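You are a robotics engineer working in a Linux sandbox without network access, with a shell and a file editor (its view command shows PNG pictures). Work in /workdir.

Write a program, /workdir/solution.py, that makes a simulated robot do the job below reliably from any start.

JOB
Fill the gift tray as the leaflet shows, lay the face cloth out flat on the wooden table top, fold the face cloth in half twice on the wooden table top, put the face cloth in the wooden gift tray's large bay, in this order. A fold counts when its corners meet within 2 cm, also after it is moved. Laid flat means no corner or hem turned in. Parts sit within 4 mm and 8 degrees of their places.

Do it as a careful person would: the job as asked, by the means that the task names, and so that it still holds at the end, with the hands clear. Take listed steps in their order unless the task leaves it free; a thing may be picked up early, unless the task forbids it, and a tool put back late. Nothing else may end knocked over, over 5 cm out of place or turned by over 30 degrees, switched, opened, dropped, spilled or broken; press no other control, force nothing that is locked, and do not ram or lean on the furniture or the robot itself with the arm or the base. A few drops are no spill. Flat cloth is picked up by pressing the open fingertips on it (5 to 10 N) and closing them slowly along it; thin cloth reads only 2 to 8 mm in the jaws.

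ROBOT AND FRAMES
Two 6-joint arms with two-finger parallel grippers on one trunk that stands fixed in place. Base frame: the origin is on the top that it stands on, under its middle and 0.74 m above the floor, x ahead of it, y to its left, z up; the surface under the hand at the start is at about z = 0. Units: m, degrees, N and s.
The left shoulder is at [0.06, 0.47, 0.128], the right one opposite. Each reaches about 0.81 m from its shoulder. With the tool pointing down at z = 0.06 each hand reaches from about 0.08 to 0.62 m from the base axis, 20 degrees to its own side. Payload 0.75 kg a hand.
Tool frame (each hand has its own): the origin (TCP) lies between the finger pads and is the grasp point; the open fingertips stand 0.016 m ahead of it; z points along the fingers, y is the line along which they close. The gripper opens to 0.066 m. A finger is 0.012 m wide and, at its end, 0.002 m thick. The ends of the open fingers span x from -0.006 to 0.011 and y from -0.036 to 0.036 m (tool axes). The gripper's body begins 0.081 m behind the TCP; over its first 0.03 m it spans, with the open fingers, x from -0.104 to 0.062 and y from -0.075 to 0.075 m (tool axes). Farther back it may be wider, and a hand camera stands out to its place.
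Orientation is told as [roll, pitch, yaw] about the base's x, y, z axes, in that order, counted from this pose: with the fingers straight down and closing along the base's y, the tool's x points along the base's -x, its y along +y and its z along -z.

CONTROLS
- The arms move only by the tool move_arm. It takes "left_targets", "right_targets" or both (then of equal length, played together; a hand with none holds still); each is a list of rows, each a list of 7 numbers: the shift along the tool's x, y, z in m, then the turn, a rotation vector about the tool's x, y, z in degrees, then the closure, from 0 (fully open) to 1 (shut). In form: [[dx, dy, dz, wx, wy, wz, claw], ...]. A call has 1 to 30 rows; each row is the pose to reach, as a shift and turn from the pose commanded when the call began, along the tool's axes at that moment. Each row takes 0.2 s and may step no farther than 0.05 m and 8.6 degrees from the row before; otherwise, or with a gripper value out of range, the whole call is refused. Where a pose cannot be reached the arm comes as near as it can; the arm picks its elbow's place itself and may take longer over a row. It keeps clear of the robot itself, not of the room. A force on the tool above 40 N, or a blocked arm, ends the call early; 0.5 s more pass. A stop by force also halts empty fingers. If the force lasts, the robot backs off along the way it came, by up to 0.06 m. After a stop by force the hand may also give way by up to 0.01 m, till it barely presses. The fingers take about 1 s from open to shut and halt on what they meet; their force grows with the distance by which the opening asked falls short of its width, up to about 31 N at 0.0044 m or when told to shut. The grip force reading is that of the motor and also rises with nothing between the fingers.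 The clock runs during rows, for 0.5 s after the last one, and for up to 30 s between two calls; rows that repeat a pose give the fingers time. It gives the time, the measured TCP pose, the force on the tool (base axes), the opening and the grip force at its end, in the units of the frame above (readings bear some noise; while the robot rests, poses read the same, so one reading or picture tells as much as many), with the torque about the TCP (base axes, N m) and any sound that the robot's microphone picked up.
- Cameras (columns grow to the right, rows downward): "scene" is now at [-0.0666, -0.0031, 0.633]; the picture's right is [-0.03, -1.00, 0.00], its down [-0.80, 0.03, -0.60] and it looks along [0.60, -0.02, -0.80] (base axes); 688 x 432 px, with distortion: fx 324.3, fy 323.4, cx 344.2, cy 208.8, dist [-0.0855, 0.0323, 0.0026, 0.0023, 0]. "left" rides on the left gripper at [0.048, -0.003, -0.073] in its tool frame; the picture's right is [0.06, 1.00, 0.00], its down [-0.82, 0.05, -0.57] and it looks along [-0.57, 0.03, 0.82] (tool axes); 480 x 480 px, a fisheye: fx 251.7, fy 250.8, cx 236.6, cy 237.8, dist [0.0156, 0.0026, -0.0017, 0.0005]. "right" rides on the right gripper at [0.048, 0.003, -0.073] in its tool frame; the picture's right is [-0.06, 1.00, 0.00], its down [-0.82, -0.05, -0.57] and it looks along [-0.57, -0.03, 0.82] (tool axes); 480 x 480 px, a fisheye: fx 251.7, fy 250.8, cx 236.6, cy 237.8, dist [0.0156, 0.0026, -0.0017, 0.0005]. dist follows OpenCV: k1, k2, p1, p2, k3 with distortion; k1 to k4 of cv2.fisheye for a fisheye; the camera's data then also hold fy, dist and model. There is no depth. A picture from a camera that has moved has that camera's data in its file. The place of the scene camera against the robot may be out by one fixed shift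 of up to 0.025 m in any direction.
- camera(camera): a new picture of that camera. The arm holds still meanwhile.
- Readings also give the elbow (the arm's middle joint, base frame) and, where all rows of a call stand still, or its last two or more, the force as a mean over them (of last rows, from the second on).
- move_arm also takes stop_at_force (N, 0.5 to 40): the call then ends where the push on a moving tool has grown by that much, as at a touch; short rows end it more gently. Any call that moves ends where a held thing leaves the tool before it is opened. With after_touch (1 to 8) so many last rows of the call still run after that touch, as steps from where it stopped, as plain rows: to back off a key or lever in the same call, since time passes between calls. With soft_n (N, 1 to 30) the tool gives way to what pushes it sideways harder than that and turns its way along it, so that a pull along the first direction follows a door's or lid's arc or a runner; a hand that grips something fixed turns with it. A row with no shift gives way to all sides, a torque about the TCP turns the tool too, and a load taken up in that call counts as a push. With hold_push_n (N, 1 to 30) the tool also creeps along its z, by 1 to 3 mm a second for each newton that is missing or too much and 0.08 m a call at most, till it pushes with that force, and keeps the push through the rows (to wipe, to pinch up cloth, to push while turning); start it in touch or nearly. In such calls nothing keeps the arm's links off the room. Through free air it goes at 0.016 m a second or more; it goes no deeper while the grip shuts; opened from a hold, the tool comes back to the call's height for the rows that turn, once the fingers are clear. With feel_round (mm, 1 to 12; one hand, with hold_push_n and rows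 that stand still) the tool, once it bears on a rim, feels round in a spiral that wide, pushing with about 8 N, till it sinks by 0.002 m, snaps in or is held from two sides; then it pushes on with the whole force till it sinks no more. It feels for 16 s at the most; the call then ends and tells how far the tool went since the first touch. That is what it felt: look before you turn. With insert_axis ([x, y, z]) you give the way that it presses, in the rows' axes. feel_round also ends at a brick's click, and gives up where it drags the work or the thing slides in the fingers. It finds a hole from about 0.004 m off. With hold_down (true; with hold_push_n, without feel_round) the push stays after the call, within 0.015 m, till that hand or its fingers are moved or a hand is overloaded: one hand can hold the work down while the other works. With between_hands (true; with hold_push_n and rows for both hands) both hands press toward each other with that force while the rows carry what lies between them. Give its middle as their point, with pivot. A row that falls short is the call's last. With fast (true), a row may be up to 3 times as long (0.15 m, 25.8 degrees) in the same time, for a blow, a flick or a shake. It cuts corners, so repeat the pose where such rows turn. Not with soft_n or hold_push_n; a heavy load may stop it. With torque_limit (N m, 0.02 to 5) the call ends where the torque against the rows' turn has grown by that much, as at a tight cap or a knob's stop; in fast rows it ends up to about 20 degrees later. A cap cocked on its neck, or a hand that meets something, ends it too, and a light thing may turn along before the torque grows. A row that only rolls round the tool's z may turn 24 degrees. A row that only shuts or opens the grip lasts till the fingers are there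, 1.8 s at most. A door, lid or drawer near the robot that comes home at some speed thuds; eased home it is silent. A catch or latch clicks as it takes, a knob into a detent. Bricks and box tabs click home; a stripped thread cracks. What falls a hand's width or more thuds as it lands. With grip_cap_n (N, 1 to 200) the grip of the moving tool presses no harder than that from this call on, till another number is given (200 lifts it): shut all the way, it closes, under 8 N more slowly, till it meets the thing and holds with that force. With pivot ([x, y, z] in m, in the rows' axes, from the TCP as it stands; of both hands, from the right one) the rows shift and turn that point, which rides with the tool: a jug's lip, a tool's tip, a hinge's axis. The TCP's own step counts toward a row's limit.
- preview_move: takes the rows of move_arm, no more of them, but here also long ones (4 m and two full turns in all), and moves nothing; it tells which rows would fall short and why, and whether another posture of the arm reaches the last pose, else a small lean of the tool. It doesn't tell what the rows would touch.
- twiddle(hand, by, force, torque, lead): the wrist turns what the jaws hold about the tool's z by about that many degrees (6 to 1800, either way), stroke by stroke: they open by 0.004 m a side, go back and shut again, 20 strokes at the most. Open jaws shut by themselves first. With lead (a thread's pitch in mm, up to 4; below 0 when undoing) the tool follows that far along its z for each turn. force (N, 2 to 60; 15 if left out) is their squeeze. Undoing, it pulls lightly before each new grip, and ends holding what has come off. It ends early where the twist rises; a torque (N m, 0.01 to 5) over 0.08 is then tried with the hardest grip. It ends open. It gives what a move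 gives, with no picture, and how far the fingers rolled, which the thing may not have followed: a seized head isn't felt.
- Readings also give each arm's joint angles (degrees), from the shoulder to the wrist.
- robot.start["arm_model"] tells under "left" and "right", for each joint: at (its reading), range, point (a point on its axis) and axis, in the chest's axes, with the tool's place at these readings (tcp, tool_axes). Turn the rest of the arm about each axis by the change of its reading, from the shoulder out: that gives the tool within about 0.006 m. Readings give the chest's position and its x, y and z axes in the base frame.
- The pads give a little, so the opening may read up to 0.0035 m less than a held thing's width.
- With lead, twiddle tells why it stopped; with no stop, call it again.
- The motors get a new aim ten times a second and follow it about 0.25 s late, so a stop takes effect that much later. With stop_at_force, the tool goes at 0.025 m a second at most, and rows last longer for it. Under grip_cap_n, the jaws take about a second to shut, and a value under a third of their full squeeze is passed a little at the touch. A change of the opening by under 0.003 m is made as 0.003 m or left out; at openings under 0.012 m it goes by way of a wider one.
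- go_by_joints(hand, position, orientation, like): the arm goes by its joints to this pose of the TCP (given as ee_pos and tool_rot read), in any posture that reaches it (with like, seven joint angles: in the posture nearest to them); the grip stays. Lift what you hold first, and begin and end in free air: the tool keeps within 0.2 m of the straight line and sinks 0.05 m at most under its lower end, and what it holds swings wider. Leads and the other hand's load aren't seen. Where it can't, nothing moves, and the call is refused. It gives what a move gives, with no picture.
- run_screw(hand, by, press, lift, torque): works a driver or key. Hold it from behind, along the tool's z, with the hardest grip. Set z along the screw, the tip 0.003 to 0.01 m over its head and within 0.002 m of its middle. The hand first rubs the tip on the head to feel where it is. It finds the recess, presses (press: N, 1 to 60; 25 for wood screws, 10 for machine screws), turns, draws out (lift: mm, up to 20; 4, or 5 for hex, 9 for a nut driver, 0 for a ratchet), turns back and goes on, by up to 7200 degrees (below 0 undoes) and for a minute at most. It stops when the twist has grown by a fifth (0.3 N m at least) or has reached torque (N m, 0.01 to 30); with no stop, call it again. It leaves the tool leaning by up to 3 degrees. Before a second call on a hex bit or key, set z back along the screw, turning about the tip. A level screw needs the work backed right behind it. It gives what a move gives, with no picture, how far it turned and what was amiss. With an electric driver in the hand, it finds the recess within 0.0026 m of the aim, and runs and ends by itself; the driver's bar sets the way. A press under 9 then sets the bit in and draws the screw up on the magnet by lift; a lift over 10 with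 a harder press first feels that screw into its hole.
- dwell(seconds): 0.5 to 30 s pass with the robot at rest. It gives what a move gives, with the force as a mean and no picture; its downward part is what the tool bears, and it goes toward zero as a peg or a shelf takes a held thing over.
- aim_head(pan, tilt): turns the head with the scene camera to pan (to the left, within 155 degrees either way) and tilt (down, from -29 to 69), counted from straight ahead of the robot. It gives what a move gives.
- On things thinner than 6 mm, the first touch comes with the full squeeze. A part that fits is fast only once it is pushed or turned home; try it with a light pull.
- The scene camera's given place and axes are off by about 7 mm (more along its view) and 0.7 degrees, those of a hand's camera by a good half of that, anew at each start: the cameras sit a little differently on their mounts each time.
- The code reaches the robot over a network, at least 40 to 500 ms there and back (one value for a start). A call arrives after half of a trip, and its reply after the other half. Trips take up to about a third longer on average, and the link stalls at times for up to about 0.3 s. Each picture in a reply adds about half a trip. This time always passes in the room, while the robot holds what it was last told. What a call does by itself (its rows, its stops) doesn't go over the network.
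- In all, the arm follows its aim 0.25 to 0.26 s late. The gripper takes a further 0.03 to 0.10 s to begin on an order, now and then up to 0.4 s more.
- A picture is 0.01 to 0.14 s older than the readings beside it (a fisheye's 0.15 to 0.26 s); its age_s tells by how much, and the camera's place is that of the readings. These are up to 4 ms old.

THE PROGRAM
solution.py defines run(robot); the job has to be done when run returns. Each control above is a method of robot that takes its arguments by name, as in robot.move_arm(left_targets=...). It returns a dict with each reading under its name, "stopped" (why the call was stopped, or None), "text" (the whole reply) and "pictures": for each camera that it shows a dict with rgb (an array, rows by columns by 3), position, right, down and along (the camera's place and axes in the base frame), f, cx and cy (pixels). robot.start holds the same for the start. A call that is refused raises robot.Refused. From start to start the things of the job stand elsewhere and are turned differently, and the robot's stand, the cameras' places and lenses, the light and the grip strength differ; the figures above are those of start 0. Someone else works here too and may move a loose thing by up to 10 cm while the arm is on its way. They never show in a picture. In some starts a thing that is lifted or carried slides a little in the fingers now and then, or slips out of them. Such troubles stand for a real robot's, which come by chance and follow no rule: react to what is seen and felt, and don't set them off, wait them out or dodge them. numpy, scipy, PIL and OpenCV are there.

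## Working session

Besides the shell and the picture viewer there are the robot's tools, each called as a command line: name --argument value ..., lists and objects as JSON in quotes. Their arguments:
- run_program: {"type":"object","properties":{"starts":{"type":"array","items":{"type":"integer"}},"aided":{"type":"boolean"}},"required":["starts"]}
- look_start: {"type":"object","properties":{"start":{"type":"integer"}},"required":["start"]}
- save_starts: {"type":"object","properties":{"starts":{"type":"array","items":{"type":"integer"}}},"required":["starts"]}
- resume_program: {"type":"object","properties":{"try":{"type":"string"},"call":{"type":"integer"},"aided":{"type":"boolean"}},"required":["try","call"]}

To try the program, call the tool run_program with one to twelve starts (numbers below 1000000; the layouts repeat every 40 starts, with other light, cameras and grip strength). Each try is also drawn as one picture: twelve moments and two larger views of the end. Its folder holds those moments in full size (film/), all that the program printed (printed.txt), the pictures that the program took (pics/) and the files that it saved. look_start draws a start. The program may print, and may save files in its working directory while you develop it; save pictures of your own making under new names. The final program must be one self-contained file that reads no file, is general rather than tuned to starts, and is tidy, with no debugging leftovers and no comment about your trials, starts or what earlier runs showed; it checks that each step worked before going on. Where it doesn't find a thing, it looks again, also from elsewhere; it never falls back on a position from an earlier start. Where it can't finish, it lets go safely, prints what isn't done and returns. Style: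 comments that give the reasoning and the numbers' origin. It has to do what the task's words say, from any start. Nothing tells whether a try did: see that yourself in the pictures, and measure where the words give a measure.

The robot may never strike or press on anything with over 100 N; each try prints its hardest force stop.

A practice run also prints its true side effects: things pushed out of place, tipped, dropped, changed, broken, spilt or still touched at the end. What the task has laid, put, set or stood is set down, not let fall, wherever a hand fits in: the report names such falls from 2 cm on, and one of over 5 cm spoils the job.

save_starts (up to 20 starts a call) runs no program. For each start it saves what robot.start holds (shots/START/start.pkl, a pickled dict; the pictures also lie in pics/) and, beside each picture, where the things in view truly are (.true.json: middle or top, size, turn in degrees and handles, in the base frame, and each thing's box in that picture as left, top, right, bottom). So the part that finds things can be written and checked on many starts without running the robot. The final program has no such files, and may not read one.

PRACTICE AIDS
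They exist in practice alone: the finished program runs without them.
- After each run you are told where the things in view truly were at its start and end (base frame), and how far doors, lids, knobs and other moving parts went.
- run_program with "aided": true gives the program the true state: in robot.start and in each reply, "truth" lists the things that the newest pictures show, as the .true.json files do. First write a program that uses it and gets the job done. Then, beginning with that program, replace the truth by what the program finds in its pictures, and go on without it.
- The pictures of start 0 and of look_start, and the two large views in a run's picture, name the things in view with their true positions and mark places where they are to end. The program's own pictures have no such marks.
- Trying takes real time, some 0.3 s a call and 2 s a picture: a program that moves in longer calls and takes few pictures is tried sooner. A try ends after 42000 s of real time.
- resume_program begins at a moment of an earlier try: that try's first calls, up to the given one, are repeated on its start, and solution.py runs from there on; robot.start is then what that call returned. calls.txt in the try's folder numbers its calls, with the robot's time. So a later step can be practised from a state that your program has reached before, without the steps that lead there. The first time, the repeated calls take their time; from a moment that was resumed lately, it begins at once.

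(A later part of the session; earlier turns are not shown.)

View /workdir/tmp/m.png

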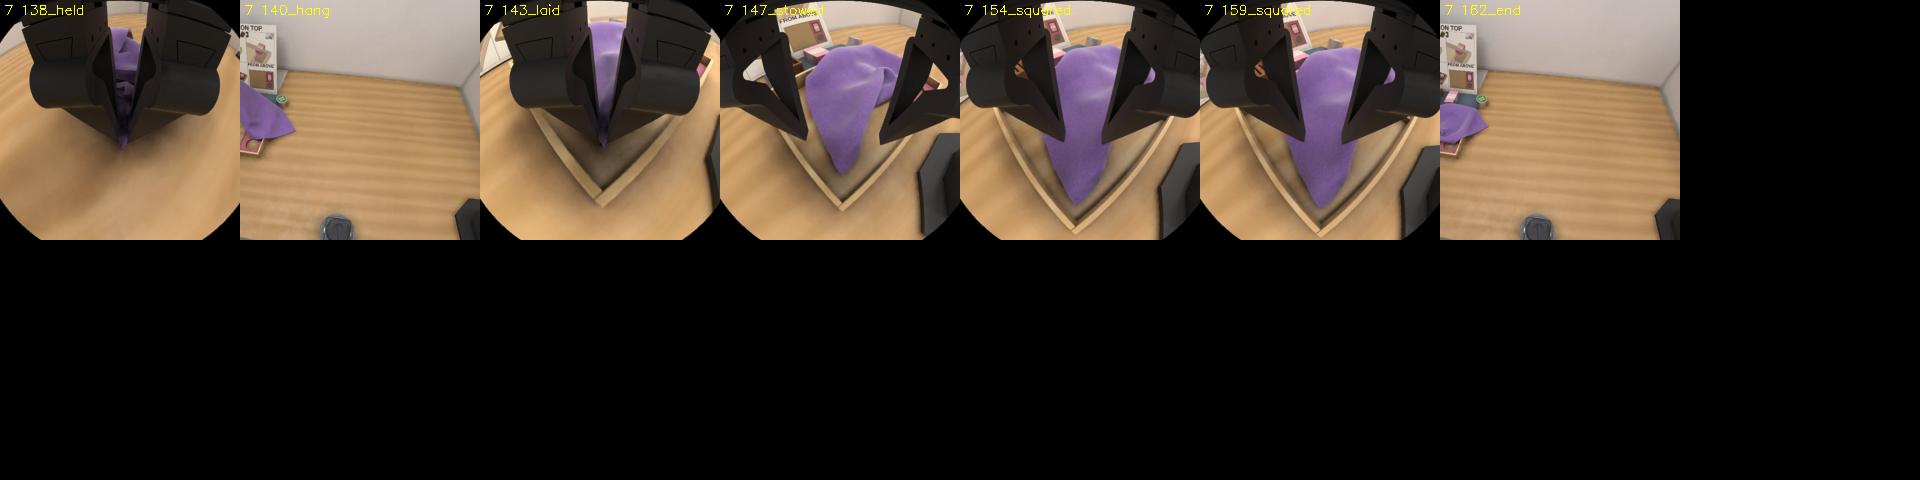

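```bash
cd /workdir && wc -l src/*.py && cat src/h_cloth.py
```

```text
   158 src/a_geom.py
   255 src/b_fit.py
    76 src/c_things.py
   237 src/d_arm.py
    81 src/dbgtools.py
   152 src/dev0.py
   122 src/e_cal.py
    40 src/exp.py
   249 src/f_parts.py
   132 src/g_outline.py
   318 src/h_cloth.py
  1638 src/prog.py
  3458 total
from g_outline import *
# ----------------------------------------------------------------------------
# The cloth: spread, folded toward the robot, folded from right to left, laid in the bay.
# ----------------------------------------------------------------------------
WORK_Y = -0.06              # middle line of the spread cloth: both hands reach all that they must from there
STAGE = vec(0.26, 0.04)     # where a corner is dragged to, within reach of both hands
PINCH_PUSH, PINCH_FORCE = 7, 14     # the full squeeze would leave lasting tucks; under 12 N the jaws stall
HEM_FORCE, HEM_OPENING = 10, 0.04
CORNER_OPENING = 0.048       # a narrower span of this stiff cloth doesn't buckle
HOVER = 0.07                # the fingertips' height for a look from the hand
# Round the second fold the outer layer's way is longer by pi times the layers' spacing, some 22 mm.
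# Shifting the first fold's upper layer by half of that shares it out between the two ends.
STAGGER = 0.011


def tips_at(xy, z, R):
    """The tool's pose that puts the middle of the fingertips there."""
    return pose(at(xy, z), R) @ pose(-FINGERTIP)


def tips_of(T):
    return apply(T, FINGERTIP)


def holds_cloth(arm):
    return 0.002 < arm.width < 0.025        # one pinched layer reads 4 to 6 mm, two read 8 to 13


class Folder:
    def __init__(self, body, filler):
        self.body, self.filler = body, filler
        self.left, self.right = body.arms
        self.sides = {self.left: 1, self.right: -1}

    # ---- seeing ----

    def overview(self, layers=1):
        park(self.body, *self.body.arms)
        view = self.body.look()
        outline = Outline(view, 0, layers * LAYER)
        note_cloth('over', view, outline)  #dbg
        return outline

    def close_up(self, arm, around, layers=1, floor=0.0, reach=0.11):
        view = self.body.look(arm)
        outline = Outline(view, floor, floor + layers * LAYER, around, reach)
        note_cloth(arm.side, view, outline)  #dbg
        return outline

    def corner_from(self, arm, xy, layers=1, floor=0.0):
        """The corner near xy as the hand itself sees it: its own errors then drop out of its moves."""
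        corner = self.close_up(arm, xy, layers, floor).corner_near(xy)
        if corner is None:
            raise Trouble("the face cloth's corner is not where it was")
        log('corner', arm.side, mm(corner.xy), 'from guess', mm(corner.xy - xy), '%.0f %.1f' % (corner.angle, 1000 * corner.rough))  #dbg
        return corner

    # ---- gripping ----

    def hover(self, spots, opening):
        """Brings the fingertips over their spots, {arm: (xy, yaw)}."""
        self.body.move({arm: [(tips_at(xy, z, down(yaw)), opening) for z in (0.10, HOVER)]
                        for arm, (xy, yaw) in spots.items()})

    def press(self, spots, height, push):
        """Presses the fingertips on their spots, where the cloth is that high.  Gives where they came down."""
        def lower(*heights, **options):
            self.body.move({arm: [(tips_at(xy, z, down(yaw)), None) for z in heights]
                            for arm, (xy, yaw) in spots.items()}, **options)

        lower(0.05, height + 0.014)
        self.body.settle(list(spots), 0.002, 4)
        lower(height - 0.002, step=0.006, touching=True)
        self.body.grip(spots, None, 5, hold_push_n=push)
        for arm, (xy, _) in spots.items(): log('landed', arm.side, mm(tips_of(arm.pose) - at(xy, 0)), STATE['reply'][arm.side + '_force'])  #dbg
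        return {arm: tips_of(arm.pose)[:2] for arm in spots}

    def pinch(self, arms, push=PINCH_PUSH, force=PINCH_FORCE):
        """Shuts the pressed fingers slowly and lifts what they have got off the table."""
        if self.body.grip(arms, 0, 5, hold_push_n=push, grip_cap_n=force):
            self.body.grip(arms, 0, hold_push_n=push)       # the buckling cloth can pass for a slip
        for arm in arms: log('pinched', arm.side, 'w %.4f' % arm.width, mm(tips_of(arm.pose)), STATE['reply'][arm.side + '_finger_force'])  #dbg
        self.body.lift(arms, 0.012)

    def carry(self, paths, step=0.025, touching=False):
        """Moves the hands that hold the cloth through their poses, {arm: [pose, ...]}."""
        goals = {arm: [(T, None) for T in path] for arm, path in paths.items()}
        if not all(map(holds_cloth, paths)) or self.body.move(goals, step, touching=touching):
            raise Trouble('the face cloth was not held')

    def release(self, arms, opening, step=0.025):
        self.body.grip(arms, opening)
        self.body.move({arm: [(pose(UP * 0.06) @ arm.aim, None)] for arm in arms}, step)

    def take_hem(self, ends, across):
        """Both hands pinch the hem between two corners, {arm: xy}; the cloth lies toward `across` of it.

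        The outer finger comes down just beside the hem.  The inner one doesn't slip on the cloth, so its
        spot is what the jaws hold.  Gives that spot from each corner: along the hem to the left, and across.
        """
        def axes():
            along = unit(ends[self.left] - ends[self.right])
            return np.array([along, left_of(along) * np.sign(left_of(along) @ across)])

        def spots():
            return {arm: (ends[arm] + (-0.022 * side, 0.014) @ axes(), heading(-side * axes()[0]))
                    for arm, side in self.sides.items()}

        self.hover(spots(), HEM_OPENING)
        ends = {arm: self.corner_from(arm, xy).xy for arm, xy in ends.items()}
        landed = self.press(spots(), LAYER, PINCH_PUSH)
        held = {arm: axes() @ (landed[arm] - ends[arm]) + (0, arm.width / 2) for arm in ends}
        self.pinch(list(ends), force=HEM_FORCE)
        return held

    # ---- spreading ----

    def set_down(self, ends, opening):
        """Lays what is pinched on the table, {arm: (xy, yaw, shift)}, and undoes the pinch in touch,
        which irons its crease out.  The hand shifts meanwhile, so that a hem's inner finger stays at rest."""
        self.carry({arm: [tips_at(xy, 0.003, down(yaw))] for arm, (xy, yaw, _) in ends.items()}, 0.008, touching=True)
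        self.body.move({arm: [(tips_at(xy + shift, 0.003, down(yaw)), opening)]
                        for arm, (xy, yaw, shift) in ends.items()}, rows=6, touching=True)
        self.body.lift(ends, 0.04)

    def drag(self, corner):
        """Draws the cloth by a corner to where both hands reach it.  The pinch goes across the
        diagonal, since that also throws small flaps open."""
        arm, yaw = self.right, heading(corner.inward)
        self.hover({arm: (corner.inside(0.038), yaw)}, CORNER_OPENING)
        corner = self.corner_from(arm, corner.xy)
        start = self.press({arm: (corner.inside(0.038), yaw)}, LAYER, PINCH_PUSH)[arm]
        self.pinch([arm])
        note_head(self.body, 'pinched0')  #dbg
        self.carry({arm: [tips_at(xy, z, down(yaw)) for xy, z in ((start, 0.03), (STAGE, 0.03), (STAGE, 0.016))]})
        self.set_down({arm: (STAGE, yaw, np.zeros(2))}, CORNER_OPENING)

    def spread(self, first, second):
        """Lifts the cloth by the hem between two corners till it hangs, and lays it down toward the robot."""
        held = self.take_hem({self.left: first.xy, self.right: second.xy}, first.inward + second.inward)
        half = (SIDE + held[self.left][0] - held[self.right][0]) / 2 - 0.003

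        def both(*way):     # x, z and lean of the fingertips; the lean lets the arms reach high enough
            return {arm: [tips_at((x, WORK_Y + side * half), z, down(-90 * side, lean, -45 * side)) for x, z, lean in way]
                    for arm, side in self.sides.items()}

        self.carry(both((0.27, 0.06, 0), (0.40, 0.315, 40), (0.49, 0.315, 45)))
        self.body.look(); rel('hung')  #dbg
        self.carry(both((0.48, 0.275, 45), (0.40, 0.24, 40)))
        self.body.look(); rel('trail')  #dbg
        self.carry(both((0.27, 0.07, 20), (0.20, 0.016, 0)))
        self.set_down({arm: (vec(0.19, WORK_Y + side * half), -90 * side, vec(-HEM_OPENING / 2, 0))
                       for arm, side in self.sides.items()}, HEM_OPENING)

    def free_edges(self, outline):
        """Pairs of corners that have one whole edge of the cloth between them, counter-clockwise."""
        return [(a, b) for a in outline.corners for b in outline.corners
                if 0.8 < np.linalg.norm(b.xy - a.xy) / SIDE < 1.08
                and min(a.edges[0] @ unit(b.xy - a.xy), b.edges[1] @ unit(a.xy - b.xy)) > 0.9
                and outline.deviation(a.xy, b.xy) < 0.03]

    def can_take(self, arm, corner):
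        return all(arm.reaches(tips_at(corner.inside(0.035), z, down(heading(corner.inward)))) for z in (0, 0.10))

    def flatten(self):
        """One step toward a flat cloth.  True if it lies flat already."""
        outline = self.overview()
        edges = sorted(self.free_edges(outline), key=lambda e: -unit(e[1].xy - e[0].xy) @ (0, -1))
        log('flatten', len(outline.corners), len(edges), '%.4f' % outline.area, mm([np.linalg.norm(a.xy - b.xy) for a, b in edges]))  #dbg
        lengths = [np.linalg.norm(a.xy - b.xy) for a, b in edges]
        if len(edges) == 4 and min(lengths) > 0.955 * max(lengths):     # a tucked corner shortens an edge by 7 % or more
            return True
        edges = [(a, b) for a, b in edges if (b.xy - a.xy)[1] < -0.1
                 and self.can_take(self.left, a) and self.can_take(self.right, b)]
        corners = [c for c in outline.corners if self.can_take(self.right, c) and c.inward @ (STAGE - c.xy) < 0.08]
        if edges:
            self.spread(*edges[0])
        elif corners:
            self.drag(min(corners, key=lambda c: c.inward @ (STAGE - c.xy)))
        return False

    # ---- folding ----

    def swing(self, starts, ends, stations):
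        """Carries the held edge over an arc; stations are (share of the way, the fingertips' height)."""
        self.carry({arm: [tips_at(starts[arm] + u * (ends[arm] - starts[arm]), z, arm.aim[:3, :3]) for u, z in stations]
                    for arm in starts})

    def unroll(self, arms, onward, opening):
        """Opens the jaws on a finished fold.  The inner finger keeps its place, lest it drag the layers."""
        self.body.move({arm: [(pose(at(onward * (opening - arm.width) / 2, 0)) @ arm.aim, opening)] for arm in arms},
                       rows=6, touching=True)
        self.body.move({arm: [(pose(UP * 0.06) @ arm.aim, None)] for arm in arms}, 0.02)

    def fold_first(self, corners):
        """Both hands bring the far edge onto the near one."""
        near, far = ({self.left: corners[i], self.right: corners[j]} for i, j in ((0, 1), (3, 2)))
        back = unit(corners[0] - corners[3])
        held = self.take_hem(far, back)

        def ends():
            along = unit(near[self.left] - near[self.right])
            return {arm: near[arm] + (held[arm][0] + STAGGER) * along - held[arm][1] * left_of(along) for arm in near}

        starts = {arm: tips_of(arm.aim)[:2] for arm in far}
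        self.swing(starts, ends(), ((0.05, 0.03), (0.25, 0.08), (0.5, 0.095), (0.7, 0.08)))
        near = {arm: self.corner_from(arm, xy).xy for arm, xy in near.items()}      # the lifting may have drawn them along
        self.swing(starts, ends(), ((1, 0.028), (1, 0.012)))
        self.body.settle(self.body.arms, 0.0015, 3)
        for arm in near: log('fold1 held', mm(held[arm]), 'end err', mm(tips_of(arm.pose) - at(ends()[arm], 0.012)))  #dbg
        self.body.look(); rel('laid1')  #dbg
        self.unroll(self.body.arms, back, 0.046)

    def fold_second(self, corners):
        """The right hand brings the middle of the right end, both layers, onto the left end."""
        arm, opening, middle = self.right, 0.053, 0.072
        along = unit(corners[0] - corners[1])
        ahead = -left_of(along)

        def end_seen(corner, outward):
            """The point of an end that lies `middle` ahead of its open corner."""
            outline = self.close_up(arm, corner + middle * ahead, 2, reach=0.13)
            inner = corner + 0.022 * (ahead - outward)
            inner += (middle - outline.extent(inner, -ahead, 0.012)) * ahead - 0.015 * outward
            log('  end', mm(inner + outline.extent(inner, outward, 0.015) * outward))  #dbg
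            return inner + outline.extent(inner, outward, 0.015) * outward

        self.hover({arm: (corners[1] + middle * ahead + 0.025 * along, heading(ahead))}, opening)
        right_end = end_seen(corners[1], -along)
        landed = self.press({arm: (right_end + 0.025 * along, heading(ahead))}, 2 * LAYER, PINCH_PUSH)[arm]
        held = landed - right_end + (arm.width / 2 + 0.008) * along
        held -= 2 * (held @ along) * along      # mirrored by the fold
        self.pinch([arm])
        left_corner = corners[0] - 0.01 * along      # the pinch draws the cloth along
        self.swing({arm: landed}, {arm: left_corner + middle * ahead + held}, ((0.05, 0.03), (0.25, 0.08), (0.55, 0.09)))
        end = end_seen(left_corner, along) + held
        self.swing({arm: landed}, {arm: end}, ((0.75, 0.072), (1, 0.038), (1, 0.02)))
        self.body.settle([arm], 0.0015, 3)
        log('fold2 held', mm(held), 'end', mm(end), 'end err', mm(tips_of(arm.pose) - at(end, 0.02)))  #dbg
        self.body.look(); rel('laid2')  #dbg
        self.unroll([arm], along, FULL_OPENING)

    # ---- into the tray ----

    def bay_corner(self):
        """The nearer corner between the bay's high walls, and the diagonal from it."""
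        tray = self.filler.tray
        side = np.sign(tray[0, 1])
        return apply(tray, vec(-0.144, -0.099 * side, 0))[:2], tray[:2, :2] @ unit((1, side))

    def stow(self, corners):
        """Takes the four corners between the jaws, so that no layer can slide, and lays the stack in the bay."""
        arm, depth = self.left, 0.032
        inward = unit(corners[2] - corners[0])
        self.hover({arm: (corners[0] + depth * inward, heading(inward))}, FULL_OPENING)
        start = self.corner_from(arm, corners[0], 4).xy + depth * inward
        self.press({arm: (start, heading(inward))}, LAYER, 4)
        self.pinch([arm], 4)
        corner, diagonal = self.bay_corner()
        end, R, R1 = corner + (depth + 0.018) * diagonal, down(heading(inward)), down(heading(diagonal))
        # It is peeled up toward its far corner, and laid down the other way round.
        self.carry({arm: [tips_at(start + 0.01 * inward, 0.06, R), tips_at(start + 0.05 * inward, 0.15, R),
                          tips_at((0.26, 0.08), 0.23, R), tips_at((0.28, 0.15), 0.27, R),
                          tips_at(end + 0.17 * diagonal, 0.27, R1)]}, 0.022)
        self.body.look(); rel('hang')  #dbg
        self.carry({arm: [tips_at(end + ahead * diagonal, z, R1) for ahead, z in
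                          ((0.17, 0.20), (0.10, 0.15), (0.03, 0.06), (0, 0.025), (0, 0.012))]}, 0.014)
        self.release([arm], 0.05, 0.006)
        self.body.look(arm); rel('stowed'); checkpoint('stowed', self.body, self, end - depth * diagonal)  #dbg
        self.square_up(end - depth * diagonal)

    def square_up(self, xy):
        """Slides the stack into the bay's corner, whose walls line its layers up."""
        body, arm = self.body, self.left
        corner, diagonal = self.bay_corner()
        R = down(heading(diagonal))
        if variant() % 2:
            start, end, z, opening = corner + 0.10 * diagonal, corner + 0.068 * diagonal, FLOOR + 0.014, 0.03
        else:
            start, end, z, opening = corner + 0.215 * diagonal, corner + 0.168 * diagonal, FLOOR + 0.004, FULL_OPENING
        body.go(arm, tips_at(start, 0.06, R), opening=opening)
        body.settle([arm], 0.002, 3)
        body.go(arm, *[tips_at(spot, z, R) for spot in (start, end)], step=0.005, touching=True)
        body.look(); rel('pushed%d' % (variant() % 2))  #dbg
        body.go(arm, pose(UP * 0.04) @ arm.pose, step=0.005)

    # ---- the whole ----

    def let_go(self):
        """Sets down whatever the hands still hold, and takes them clear."""
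        arms = [arm for arm in self.body.arms if holds_cloth(arm)]
        if arms:
            self.body.move({arm: [(pose(UP * min(0, 0.02 - tips_of(arm.pose)[2])) @ arm.pose, None)] for arm in arms},
                           0.02, touching=True)
        self.release(self.body.arms, CORNER_OPENING)

    def fold_and_stow(self):
        steps = [(self.fold_first, (SIDE, SIDE), 1), (self.fold_second, (0.147, SIDE), 2), (self.stow, (0.147, 0.15), 4)]
        done = None         # how many of these steps are done; None till the cloth is flat
        for _ in range(12):
            try:
                if done is None:
                    done = 0 if self.flatten() else None
                    continue
                step, size, layers = steps[done]
                corners = self.overview(layers).rectangle(*size, 0.025)
                rel('step%d' % done); checkpoint('step%d' % done, self.body, self, corners)  #dbg
                if corners is None:
                    done = None
                    continue
                step(corners)
                done += 1
                if done == len(steps):
                    return
            except Trouble as trouble:
                log('TROUBLE', trouble)  #dbg
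                self.let_go()
        raise Trouble('the face cloth is not done')
```

```bash
cd /workdir && cat src/d_arm.py && cat src/g_outline.py
```

```text
from c_things import *
# ----------------------------------------------------------------------------
# The arms.  All planning is done in true poses; an Arm turns them into commands,
# allowing for its joints' zero errors, their sag and their friction.
# ----------------------------------------------------------------------------
UPPER_ARM, FOREARM, HAND = vec(0.06, 0, 0.30), 0.30, 0.20       # links, from robot.start["arm_model"]
JOINT_LOW, JOINT_HIGH = vec(-170, -100, 12, -170, -100, -170), vec(170, 68, 172, 170, 122, 170)
WRIST_TO_TOOL = vec([0, 0, 1], [0, 1, 0], [-1, 0, 0])
FRICTION = vec(0.15, 0.5, 0.35, 0.25, 0.25, 0.2)    # degrees that each joint trails its aim, rather less than more
FULL_OPENING = 0.066
FINGERTIP = vec(0.003, 0, 0.016)                    # middle of the fingers' ends, tool frame


class Trouble(Exception):
    """A step can't go on as planned."""


def claw_for(opening):
    return float(np.clip(1 - opening / FULL_OPENING, 0, 1))


def lost_hold(stopped):
    return bool(stopped) and 'left the' in stopped


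def forward(shoulder, q):
    R = turn([0, 0, q[0]]) @ turn([0, q[1], 0])
    p = shoulder + R @ UPPER_ARM
    R = R @ turn([0, q[2] - 90, 0])
    p = p + FOREARM * R[:, 0]
    R = R @ Rotation.from_euler('XYX', q[3:], degrees=True).as_matrix()
    return pose(p + HAND * R[:, 0], R @ WRIST_TO_TOOL)


def inverse(shoulder, T):
    """Joint angles (elbow up) for a tool pose; beyond reach the arm comes out stretched."""
    w = T[:3, 3] - HAND * T[:3, 2] - shoulder
    upper, d = np.linalg.norm(UPPER_ARM), np.linalg.norm(w)
    rise = np.degrees(np.arcsin(w[2] / d))
    a, b = (np.degrees(np.arccos(np.clip((u * u + d * d - v * v) / (2 * u * d), -1, 1)))
            for u, v in ((upper, FOREARM), (FOREARM, upper)))
    q0, q1 = heading(w), heading(UPPER_ARM[::2]) - rise - a
    q2 = 90 - q1 + b - rise
    M = (turn([0, 0, q0]) @ turn([0, q1 + q2 - 90, 0])).T @ T[:3, :3] @ WRIST_TO_TOOL.T
    wrist = np.arctan2(M[1, 0], -M[2, 0]), np.arccos(np.clip(M[0, 0], -1, 1)), np.arctan2(M[0, 1], M[0, 2])
    return np.r_[q0, q1, q2, np.degrees(wrist)]


class Arm:
    def __init__(self, side, start):
        self.side = side
        self.shoulder = vec(0.06, 0.47 if side == 'left' else -0.47, 0.128)
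        self.zero_errors, self.shift = np.zeros(6), np.zeros(3)     # found by calibrate()
        self.sag = np.zeros(6)                                      # learnt from every free move
        self.update(start)
        self.command, self.claw = self.read, claw_for(self.width)
        self.aim = self.pose
        self.told_mount = np.linalg.inv(self.read) @ View(start['pictures'][side]).told
        self.mount = self.told_mount

    def update(self, reply):
        self.read = pose(reply[self.side + '_ee_pos'], tool_axes(reply[self.side + '_tool_rot']))
        self.width, self.angles = reply[self.side + '_grip_width'], reply[self.side + '_joint angles']

    def true(self, read):
        return pose(self.shift) @ forward(self.shoulder, inverse(self.shoulder, read) + self.zero_errors)

    @property
    def pose(self):
        return self.true(self.read)

    def joints(self, T):
        """What the joints read when the tool is truly at T."""
        return inverse(self.shoulder, pose(-self.shift) @ T) - self.zero_errors

    def reaches(self, T):
        """An elbow opened to the limit above leaves room for sag; the stretched arm reads 11.3."""
        q = self.joints(T)
        return bool(np.all((q > JOINT_LOW) & (q < JOINT_HIGH)) and q[2] > 24)

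    def way(self, T0, T):
        """The shift and turn from T0 to T; the long way round if the wrist's stop bars the short one."""
        d = offset(T, T0)
        if abs((self.joints(T) - self.joints(T0))[5] - d[3:] @ T0[:3, 2]) > 180:
            d[3:] -= 360 * unit(d[3:])
        return d

    def commands(self, poses):
        """Commands that lead each joint by its friction, in the direction that it has to go."""
        q = inverse(self.shoulder, self.read)
        lead = np.clip(inverse(self.shoulder, self.command) - q - self.sag, -FRICTION, FRICTION)
        out = []
        for T in poses:
            if not self.reaches(T):
                raise Trouble('the %s hand cannot reach %s' % (self.side, T[:3, 3].round(2)))
            q, before = self.joints(T), q
            lead = np.clip(lead + 4 * (q - before), -FRICTION, FRICTION)
            out.append(forward(self.shoulder, q + self.sag + lead))
        return out

    def learn_sag(self):
        """What a joint at rest in free air trails by beyond its friction is sag."""
        trail = inverse(self.shoulder, self.command) - inverse(self.shoulder, self.read)
        self.sag = np.clip(np.clip(self.sag, trail - FRICTION, trail + FRICTION), -3, 3)

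    def fingers(self, tool=None):
        """The fingers as part of a scene: first their tips, then the rest."""
        tool = self.pose if tool is None else tool
        return [(finger_model(self.width, *span), tool) for span in ((-0.025, 0.016), (-0.06, -0.025))]


class Body:
    """The robot: both arms, their moves and the cameras."""

    def __init__(self, robot):
        self.robot = robot
        self.left, self.right = self.arms = Arm('left', robot.start), Arm('right', robot.start)
        self.scene_pose = None
        self.at_rest = True

    def hear(self, reply):
        for arm in self.arms:
            arm.update(reply)
            if lost_hold(reply.get('stopped')):     # this ends both arms' commands where the tools are
                arm.command, arm.aim = arm.read, arm.pose
        return reply

    def move(self, goals, step=0.04, rows=1, touching=False, **options):
        """Runs the arms through their waypoints together.  Gives why the move was stopped, or None.

        goals: {arm: [(pose or None, opening or None), ...]}, None keeping what is.
        """
        paths = {arm: [(arm.aim, arm.claw)] for arm in goals}
        for waypoints in zip(*goals.values()):
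            legs = []
            for (arm, path), (T, opening) in zip(paths.items(), waypoints):
                T0, claw0 = path[-1]
                legs.append((path, T0, claw0, np.zeros(6) if T is None else arm.way(T0, T),
                             0 if opening is None else claw_for(opening) - claw0))
            # Rows may be 0.05 m and 8.6 degrees; the margin is for the friction lead.
            n = int(np.ceil(max([rows] + [max(np.linalg.norm(d[:3]) / step, np.linalg.norm(d[3:]) / 6.5) - 1e-6
                                          for _, _, _, d, _ in legs])))
            for path, T0, claw0, d, closing in legs:
                path += [(nudged(T0, d * k / n), claw0 + closing * k / n) for k in range(1, n + 1)]
        plans = {arm: list(zip(arm.commands([T for T, _ in path[1:]]), path[1:])) for arm, path in paths.items()}
        for first in range(0, len(next(iter(plans.values()))), 30):
            stopped = self.play({arm: plan[first:first + 30] for arm, plan in plans.items()}, options)
            if stopped:
                return stopped
        if not touching:
            for arm in goals:
                arm.learn_sag()
        return None

    def play(self, plans, options):
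        """One call of move_arm.  Rows count from the commanded pose, so that is kept track of."""
        targets = {}
        for arm, plan in plans.items():
            steps = [(np.linalg.inv(arm.command) @ command, claw) for command, (_, claw) in plan]
            targets[arm.side + '_targets'] = [
                np.r_[D[:3, 3], rotvec_of(D[:3, :3]), np.clip(claw, 0, 1)].tolist() for D, claw in steps]
        stopped = self.hear(self.robot.move_arm(**targets, **options))['stopped']
        self.at_rest = False
        for arm, plan in plans.items():
            arm.claw = plan[-1][1][1]
            if not stopped:
                arm.command, (arm.aim, _) = plan[-1]
            elif not lost_hold(stopped):
                # Other stops leave the command on its way, level with where the tool has got to.
                way = [arm.command] + [command for command, _ in plan]
                way = [nudged(a, offset(b, a) * u) for a, b in zip(way, way[1:]) for u in np.linspace(0, 1, 5)]
                arm.command = min(way, key=lambda T: np.linalg.norm(T[:3, 3] - arm.read[:3, 3]))
                arm.aim = arm.pose
            log('   %s %s aim %s err %s w %.4f %s' % (arm.side[0], len(plan), mm(arm.aim[:3, 3]), mmdeg(offset(arm.pose, plan[-1][1][0])), arm.width, (stopped or '')[:150]))  #dbg
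        return stopped

    def go(self, arm, *poses, opening=None, **options):
        return self.move({arm: [(T, opening) for T in poses]}, **options)

    def settle(self, arms, within=0.001, tries=8):
        """Repeats the aims till friction has let the tools get there."""
        for _ in range(tries):
            gaps = {arm: offset(arm.pose, arm.aim) for arm in arms}
            off = [arm for arm, d in gaps.items() if np.linalg.norm(d[:3]) > within or np.linalg.norm(d[3:]) > 0.8]
            if any(np.linalg.norm(gaps[arm][:3]) > 0.02 for arm in off):
                raise Trouble('an arm is held up')      # pushing on would only press harder
            if not off or self.move({arm: [(None, None)] for arm in off}):
                return

    def grip(self, arms, opening, rows=1, **options):
        """Moves the fingers alone, so that a tool in touch keeps its push."""
        targets = {}
        for arm in arms:
            claws = np.linspace(arm.claw, arm.claw if opening is None else claw_for(opening), rows + 1)[1:]
            arm.claw = claws[-1]
            targets[arm.side + '_targets'] = [[0] * 6 + [float(claw)] for claw in claws]
        stopped = self.hear(self.robot.move_arm(**targets, **options))['stopped']
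        self.at_rest = False
        return stopped

    def rejoin(self, arm, T):
        """A short free move by joints.  Unlike rows it names its end outright, so it settles the
        commanded pose, which stops and pressing leave uncertain by a centimetre.  False if refused."""
        [command] = arm.commands([T])
        angles = Rotation.from_matrix(command[:3, :3] @ FINGERS_DOWN).as_euler('xyz', degrees=True)
        try:
            stopped = self.hear(self.robot.go_by_joints(hand=arm.side, position=command[:3, 3].tolist(),
                                                        orientation=angles.tolist(), like=arm.angles))['stopped']
        except self.robot.Refused:      # as when the hands are close together
            return False
        self.at_rest = False
        arm.command, arm.aim = (arm.read, arm.pose) if stopped else (command, T)
        log('   %s rejoin aim %s err %s w %.4f %s' % (arm.side[0], mm(T[:3, 3]), mmdeg(offset(arm.pose, T)), arm.width, (stopped or '')[:150]))  #dbg
        return True

    def lift(self, arms, height):
        """Takes the hands up out of a touch, which has shifted their commands by an unknown height."""
        arms = [arm for arm in arms if not self.rejoin(arm, pose(UP * height) @ arm.pose)]
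        if arms and not self.move({arm: [(pose(UP * (height + 0.01)) @ arm.pose, None)] for arm in arms}, touching=True):
            for arm in arms:
                shift = pose(UP * (arm.pose - arm.aim)[2, 3])
                arm.command, arm.aim = shift @ arm.command, shift @ arm.aim

    def look(self, arm=None):
        """A balanced picture, from a hand or else the head, with its camera's true pose."""
        if not self.at_rest and arm:        # a hand's picture is up to 0.26 s old
            self.hear(self.robot.dwell(seconds=0.5))
            self.at_rest = True
        name = arm.side if arm else 'scene'
        view = View(self.robot.camera(camera=name)['pictures'][name])
        if arm:
            view.read = view.told @ np.linalg.inv(arm.told_mount)
            view.tool = arm.true(view.read)
            view.T = view.tool @ arm.mount
        elif self.scene_pose is not None:
            view.T = self.scene_pose
        return balance(view)
from f_parts import *
# ----------------------------------------------------------------------------
# Seeing the cloth: its outline on the table, its corners and edges.
# ----------------------------------------------------------------------------
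SIDE = 0.300        # of the square cloth
LAYER = 0.006       # height that each layer adds


def line_through(points):
    """Middle, direction (first point to last) and largest deviation of the best line."""
    middle = points.mean(0)
    direction = np.linalg.svd(points - middle, full_matrices=False)[2][0]
    direction = direction * np.sign(direction @ (points[-1] - points[0]) + 1e-12)
    return middle, direction, np.abs((points - middle) @ left_of(direction)).max()


def left_of(v):
    return vec(-v[1], v[0])


def crossing(first, second):
    (a, u, _), (b, v, _) = first, second
    return a + u * ((b - a) @ left_of(v)) / (u @ left_of(v) + 1e-12)


class Corner:
    """A convex corner.  Going round counter-clockwise, one edge comes in and one goes out."""

    def __init__(self, coming, going):
        self.xy = crossing(coming, going)
        self.edges = going[1], -coming[1]               # both pointing away from it
        self.inward = unit(going[1] - coming[1])
        self.angle = wrap(heading(self.edges[1]) - heading(self.edges[0]))
        self.rough = coming[2] + going[2]

    def inside(self, depth):
        return self.xy + depth * self.inward


class Outline:
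    """The cloth's footprint as one picture shows it, for cloth between the heights z0 and z1.

    Only the part within `reach` of `around`, along x and y, is traced.
    """
    STEP = 0.002

    def __init__(self, view, z0=0.0, z1=LAYER, around=(0.3, 0.0), reach=0.8):
        count, labels, stats, _ = cv2.connectedComponentsWithStats(
            cv2.morphologyEx(view.mask(is_purple), cv2.MORPH_OPEN, np.ones((3, 3))))
        if count < 2 or stats[1:, 4].max() < 300:
            raise Trouble('the face cloth is not in sight')
        patch = (labels == 1 + stats[1:, 4].argmax()).astype(np.uint8)
        # Blue over green is +0.28 on the cloth and -0.17 on wood, in sun or shade; the edge lies half way.
        green, blue = view.rgb[..., 1], view.rgb[..., 2]
        purple = np.where(cv2.dilate(patch, np.ones((5, 5))), (blue - green) / (blue + green + 20) - 0.05, -0.2)
        pixels = np.stack(np.meshgrid(*map(np.arange, patch.shape[::-1])), -1)
        dark = cv2.blur(view.rgb.max(-1), (5, 5)) < 62
        hidden = cv2.dilate(((dark & (patch == 0)) | ~view.shows(pixels, 2)).astype(np.uint8), np.ones((9, 9)))
        # The silhouette is the footprint smeared along the line of sight; what the views
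        # of it on the lowest and the highest level have in common is the footprint.
        spots = view.on_level(pixels[patch > 0][::7], z0)[:, :2]
        origin, end = np.clip([spots.min(0) - 0.02, spots.max(0) + 0.02], vec(*around) - reach, vec(*around) + reach)
        if min(end - origin) < 0.02:
            raise Trouble('the face cloth is not where it was')
        grid = origin + 0.001 * np.stack(np.meshgrid(*map(np.arange, (end - origin) / 0.001)), -1)
        levels = [view.project(np.dstack([grid, np.full(grid.shape[:2], z)])) for z in (z0, z1)]
        inside = np.min([view.sample(level, purple.astype(np.float32)) for level in levels], 0) > 0
        contours = cv2.findContours(inside.astype(np.uint8), cv2.RETR_EXTERNAL, cv2.CHAIN_APPROX_NONE)[0]
        if not contours:
            raise Trouble('the face cloth is not in sight')
        contour = max(contours, key=cv2.contourArea)
        self.area = cv2.contourArea(contour) * 1e-6
        ring = contour[::int(np.sign(cv2.contourArea(contour, True))) or 1, 0]
        ring = origin + 0.001 * np.mean([np.roll(ring, k, 0) for k in range(-2, 3)], 0)
        run = np.r_[0, np.cumsum(np.linalg.norm(np.diff(ring, axis=0), axis=1))]
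        self.points = np.column_stack([np.interp(np.arange(0, run[-1], self.STEP), run, c) for c in ring.T])
        seen = view.project(np.column_stack([self.points, np.full(len(self.points), (z0 + z1) / 2)]))
        # It isn't the cloth's own edge where a finger or a border cuts it off.
        self.clear = (view.sample(seen[None], hidden)[0] == 0) & (np.abs(self.points - around).max(1) < reach - 0.003)
        self.middle = self.points.mean(0)
        self.corners = self.find_corners()

    def stretch(self, start, near, far):
        """The line through the outline between two distances from point `start`; None if it is hidden."""
        ks = (start + np.arange(round(near / self.STEP), round(far / self.STEP) + 1)) % len(self.points)
        return line_through(self.points[ks[self.clear[ks]]]) if self.clear[ks].mean() > 0.6 else None

    def find_corners(self):
        """Corners of about a right angle, judged by the edges from 8 to 50 mm away."""
        before, after = (np.roll(self.points, k, 0) - self.points for k in (12, -12))
        bend = np.sum(unit(before) * unit(after), 1)
        corners = []
        for i in np.flatnonzero((bend > -0.5) & (bend >= np.max([np.roll(bend, k) for k in range(-12, 13)], 0))):
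            coming, going = self.stretch(i, -0.05, -0.008), self.stretch(i, 0.008, 0.05)
            if coming and going:
                corner = Corner(coming, going)
                if 60 < corner.angle < 115 and np.linalg.norm(corner.xy - self.points[i]) < 0.012:
                    corners.append(corner)
        return corners

    def rectangle(self, depth, width, within):
        """Its corners, counter-clockwise from the near left one, if it is a rectangle of about that size."""
        box = cv2.boxPoints(cv2.minAreaRect(self.points.astype(np.float32)))
        count = len(self.points)
        marks = sorted(np.linalg.norm(self.points - corner, axis=1).argmin() for corner in box)
        spans = [np.arange(a + 4, b - 3) % count for a, b in zip(marks, marks[1:] + [marks[0] + count])]
        if min(map(len, spans)) < 10:
            return None
        lines = [line_through(self.points[span]) for span in spans]
        corners = np.array([crossing(lines[i - 1], lines[i]) for i in range(4)])
        corners = np.roll(corners, -(corners @ (-1, 1)).argmax(), 0)
        sides = np.linalg.norm(np.roll(corners, -1, 0) - corners, axis=1)
        log('  rectangle', mm(sides), 'stray', mm([line[2] for line in lines]), mm(corners[0]), '%.0f' % heading(corners[0] - corners[1]))  #dbg
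        fits = np.abs(sides - (width, depth) * 2).max() < within and max(line[2] for line in lines) < within
        return corners if fits else None

    def corner_near(self, xy, within=0.03):
        near = [c for c in self.corners if np.linalg.norm(c.xy - xy) < within]
        return min(near, key=lambda c: np.linalg.norm(c.xy - xy), default=None)

    def deviation(self, a, b):
        """How far the outline strays at most from the straight edge between two points."""
        way = a + np.linspace(0.05, 0.95, 30)[:, None] * (b - a)
        return np.linalg.norm(way[:, None] - self.points, axis=2).min(1).max()

    def extent(self, origin, direction, within):
        """How far the outline reaches from `origin` along `direction`, in a strip of half-width `within`."""
        along, across = (self.points - origin) @ direction, (self.points - origin) @ left_of(direction)
        strip = (np.abs(across) < within) & (along > 0)
        if (strip & self.clear).sum() < within / self.STEP:
            raise Trouble("the face cloth's edge is hidden")
        return np.median(along[strip & self.clear])
```

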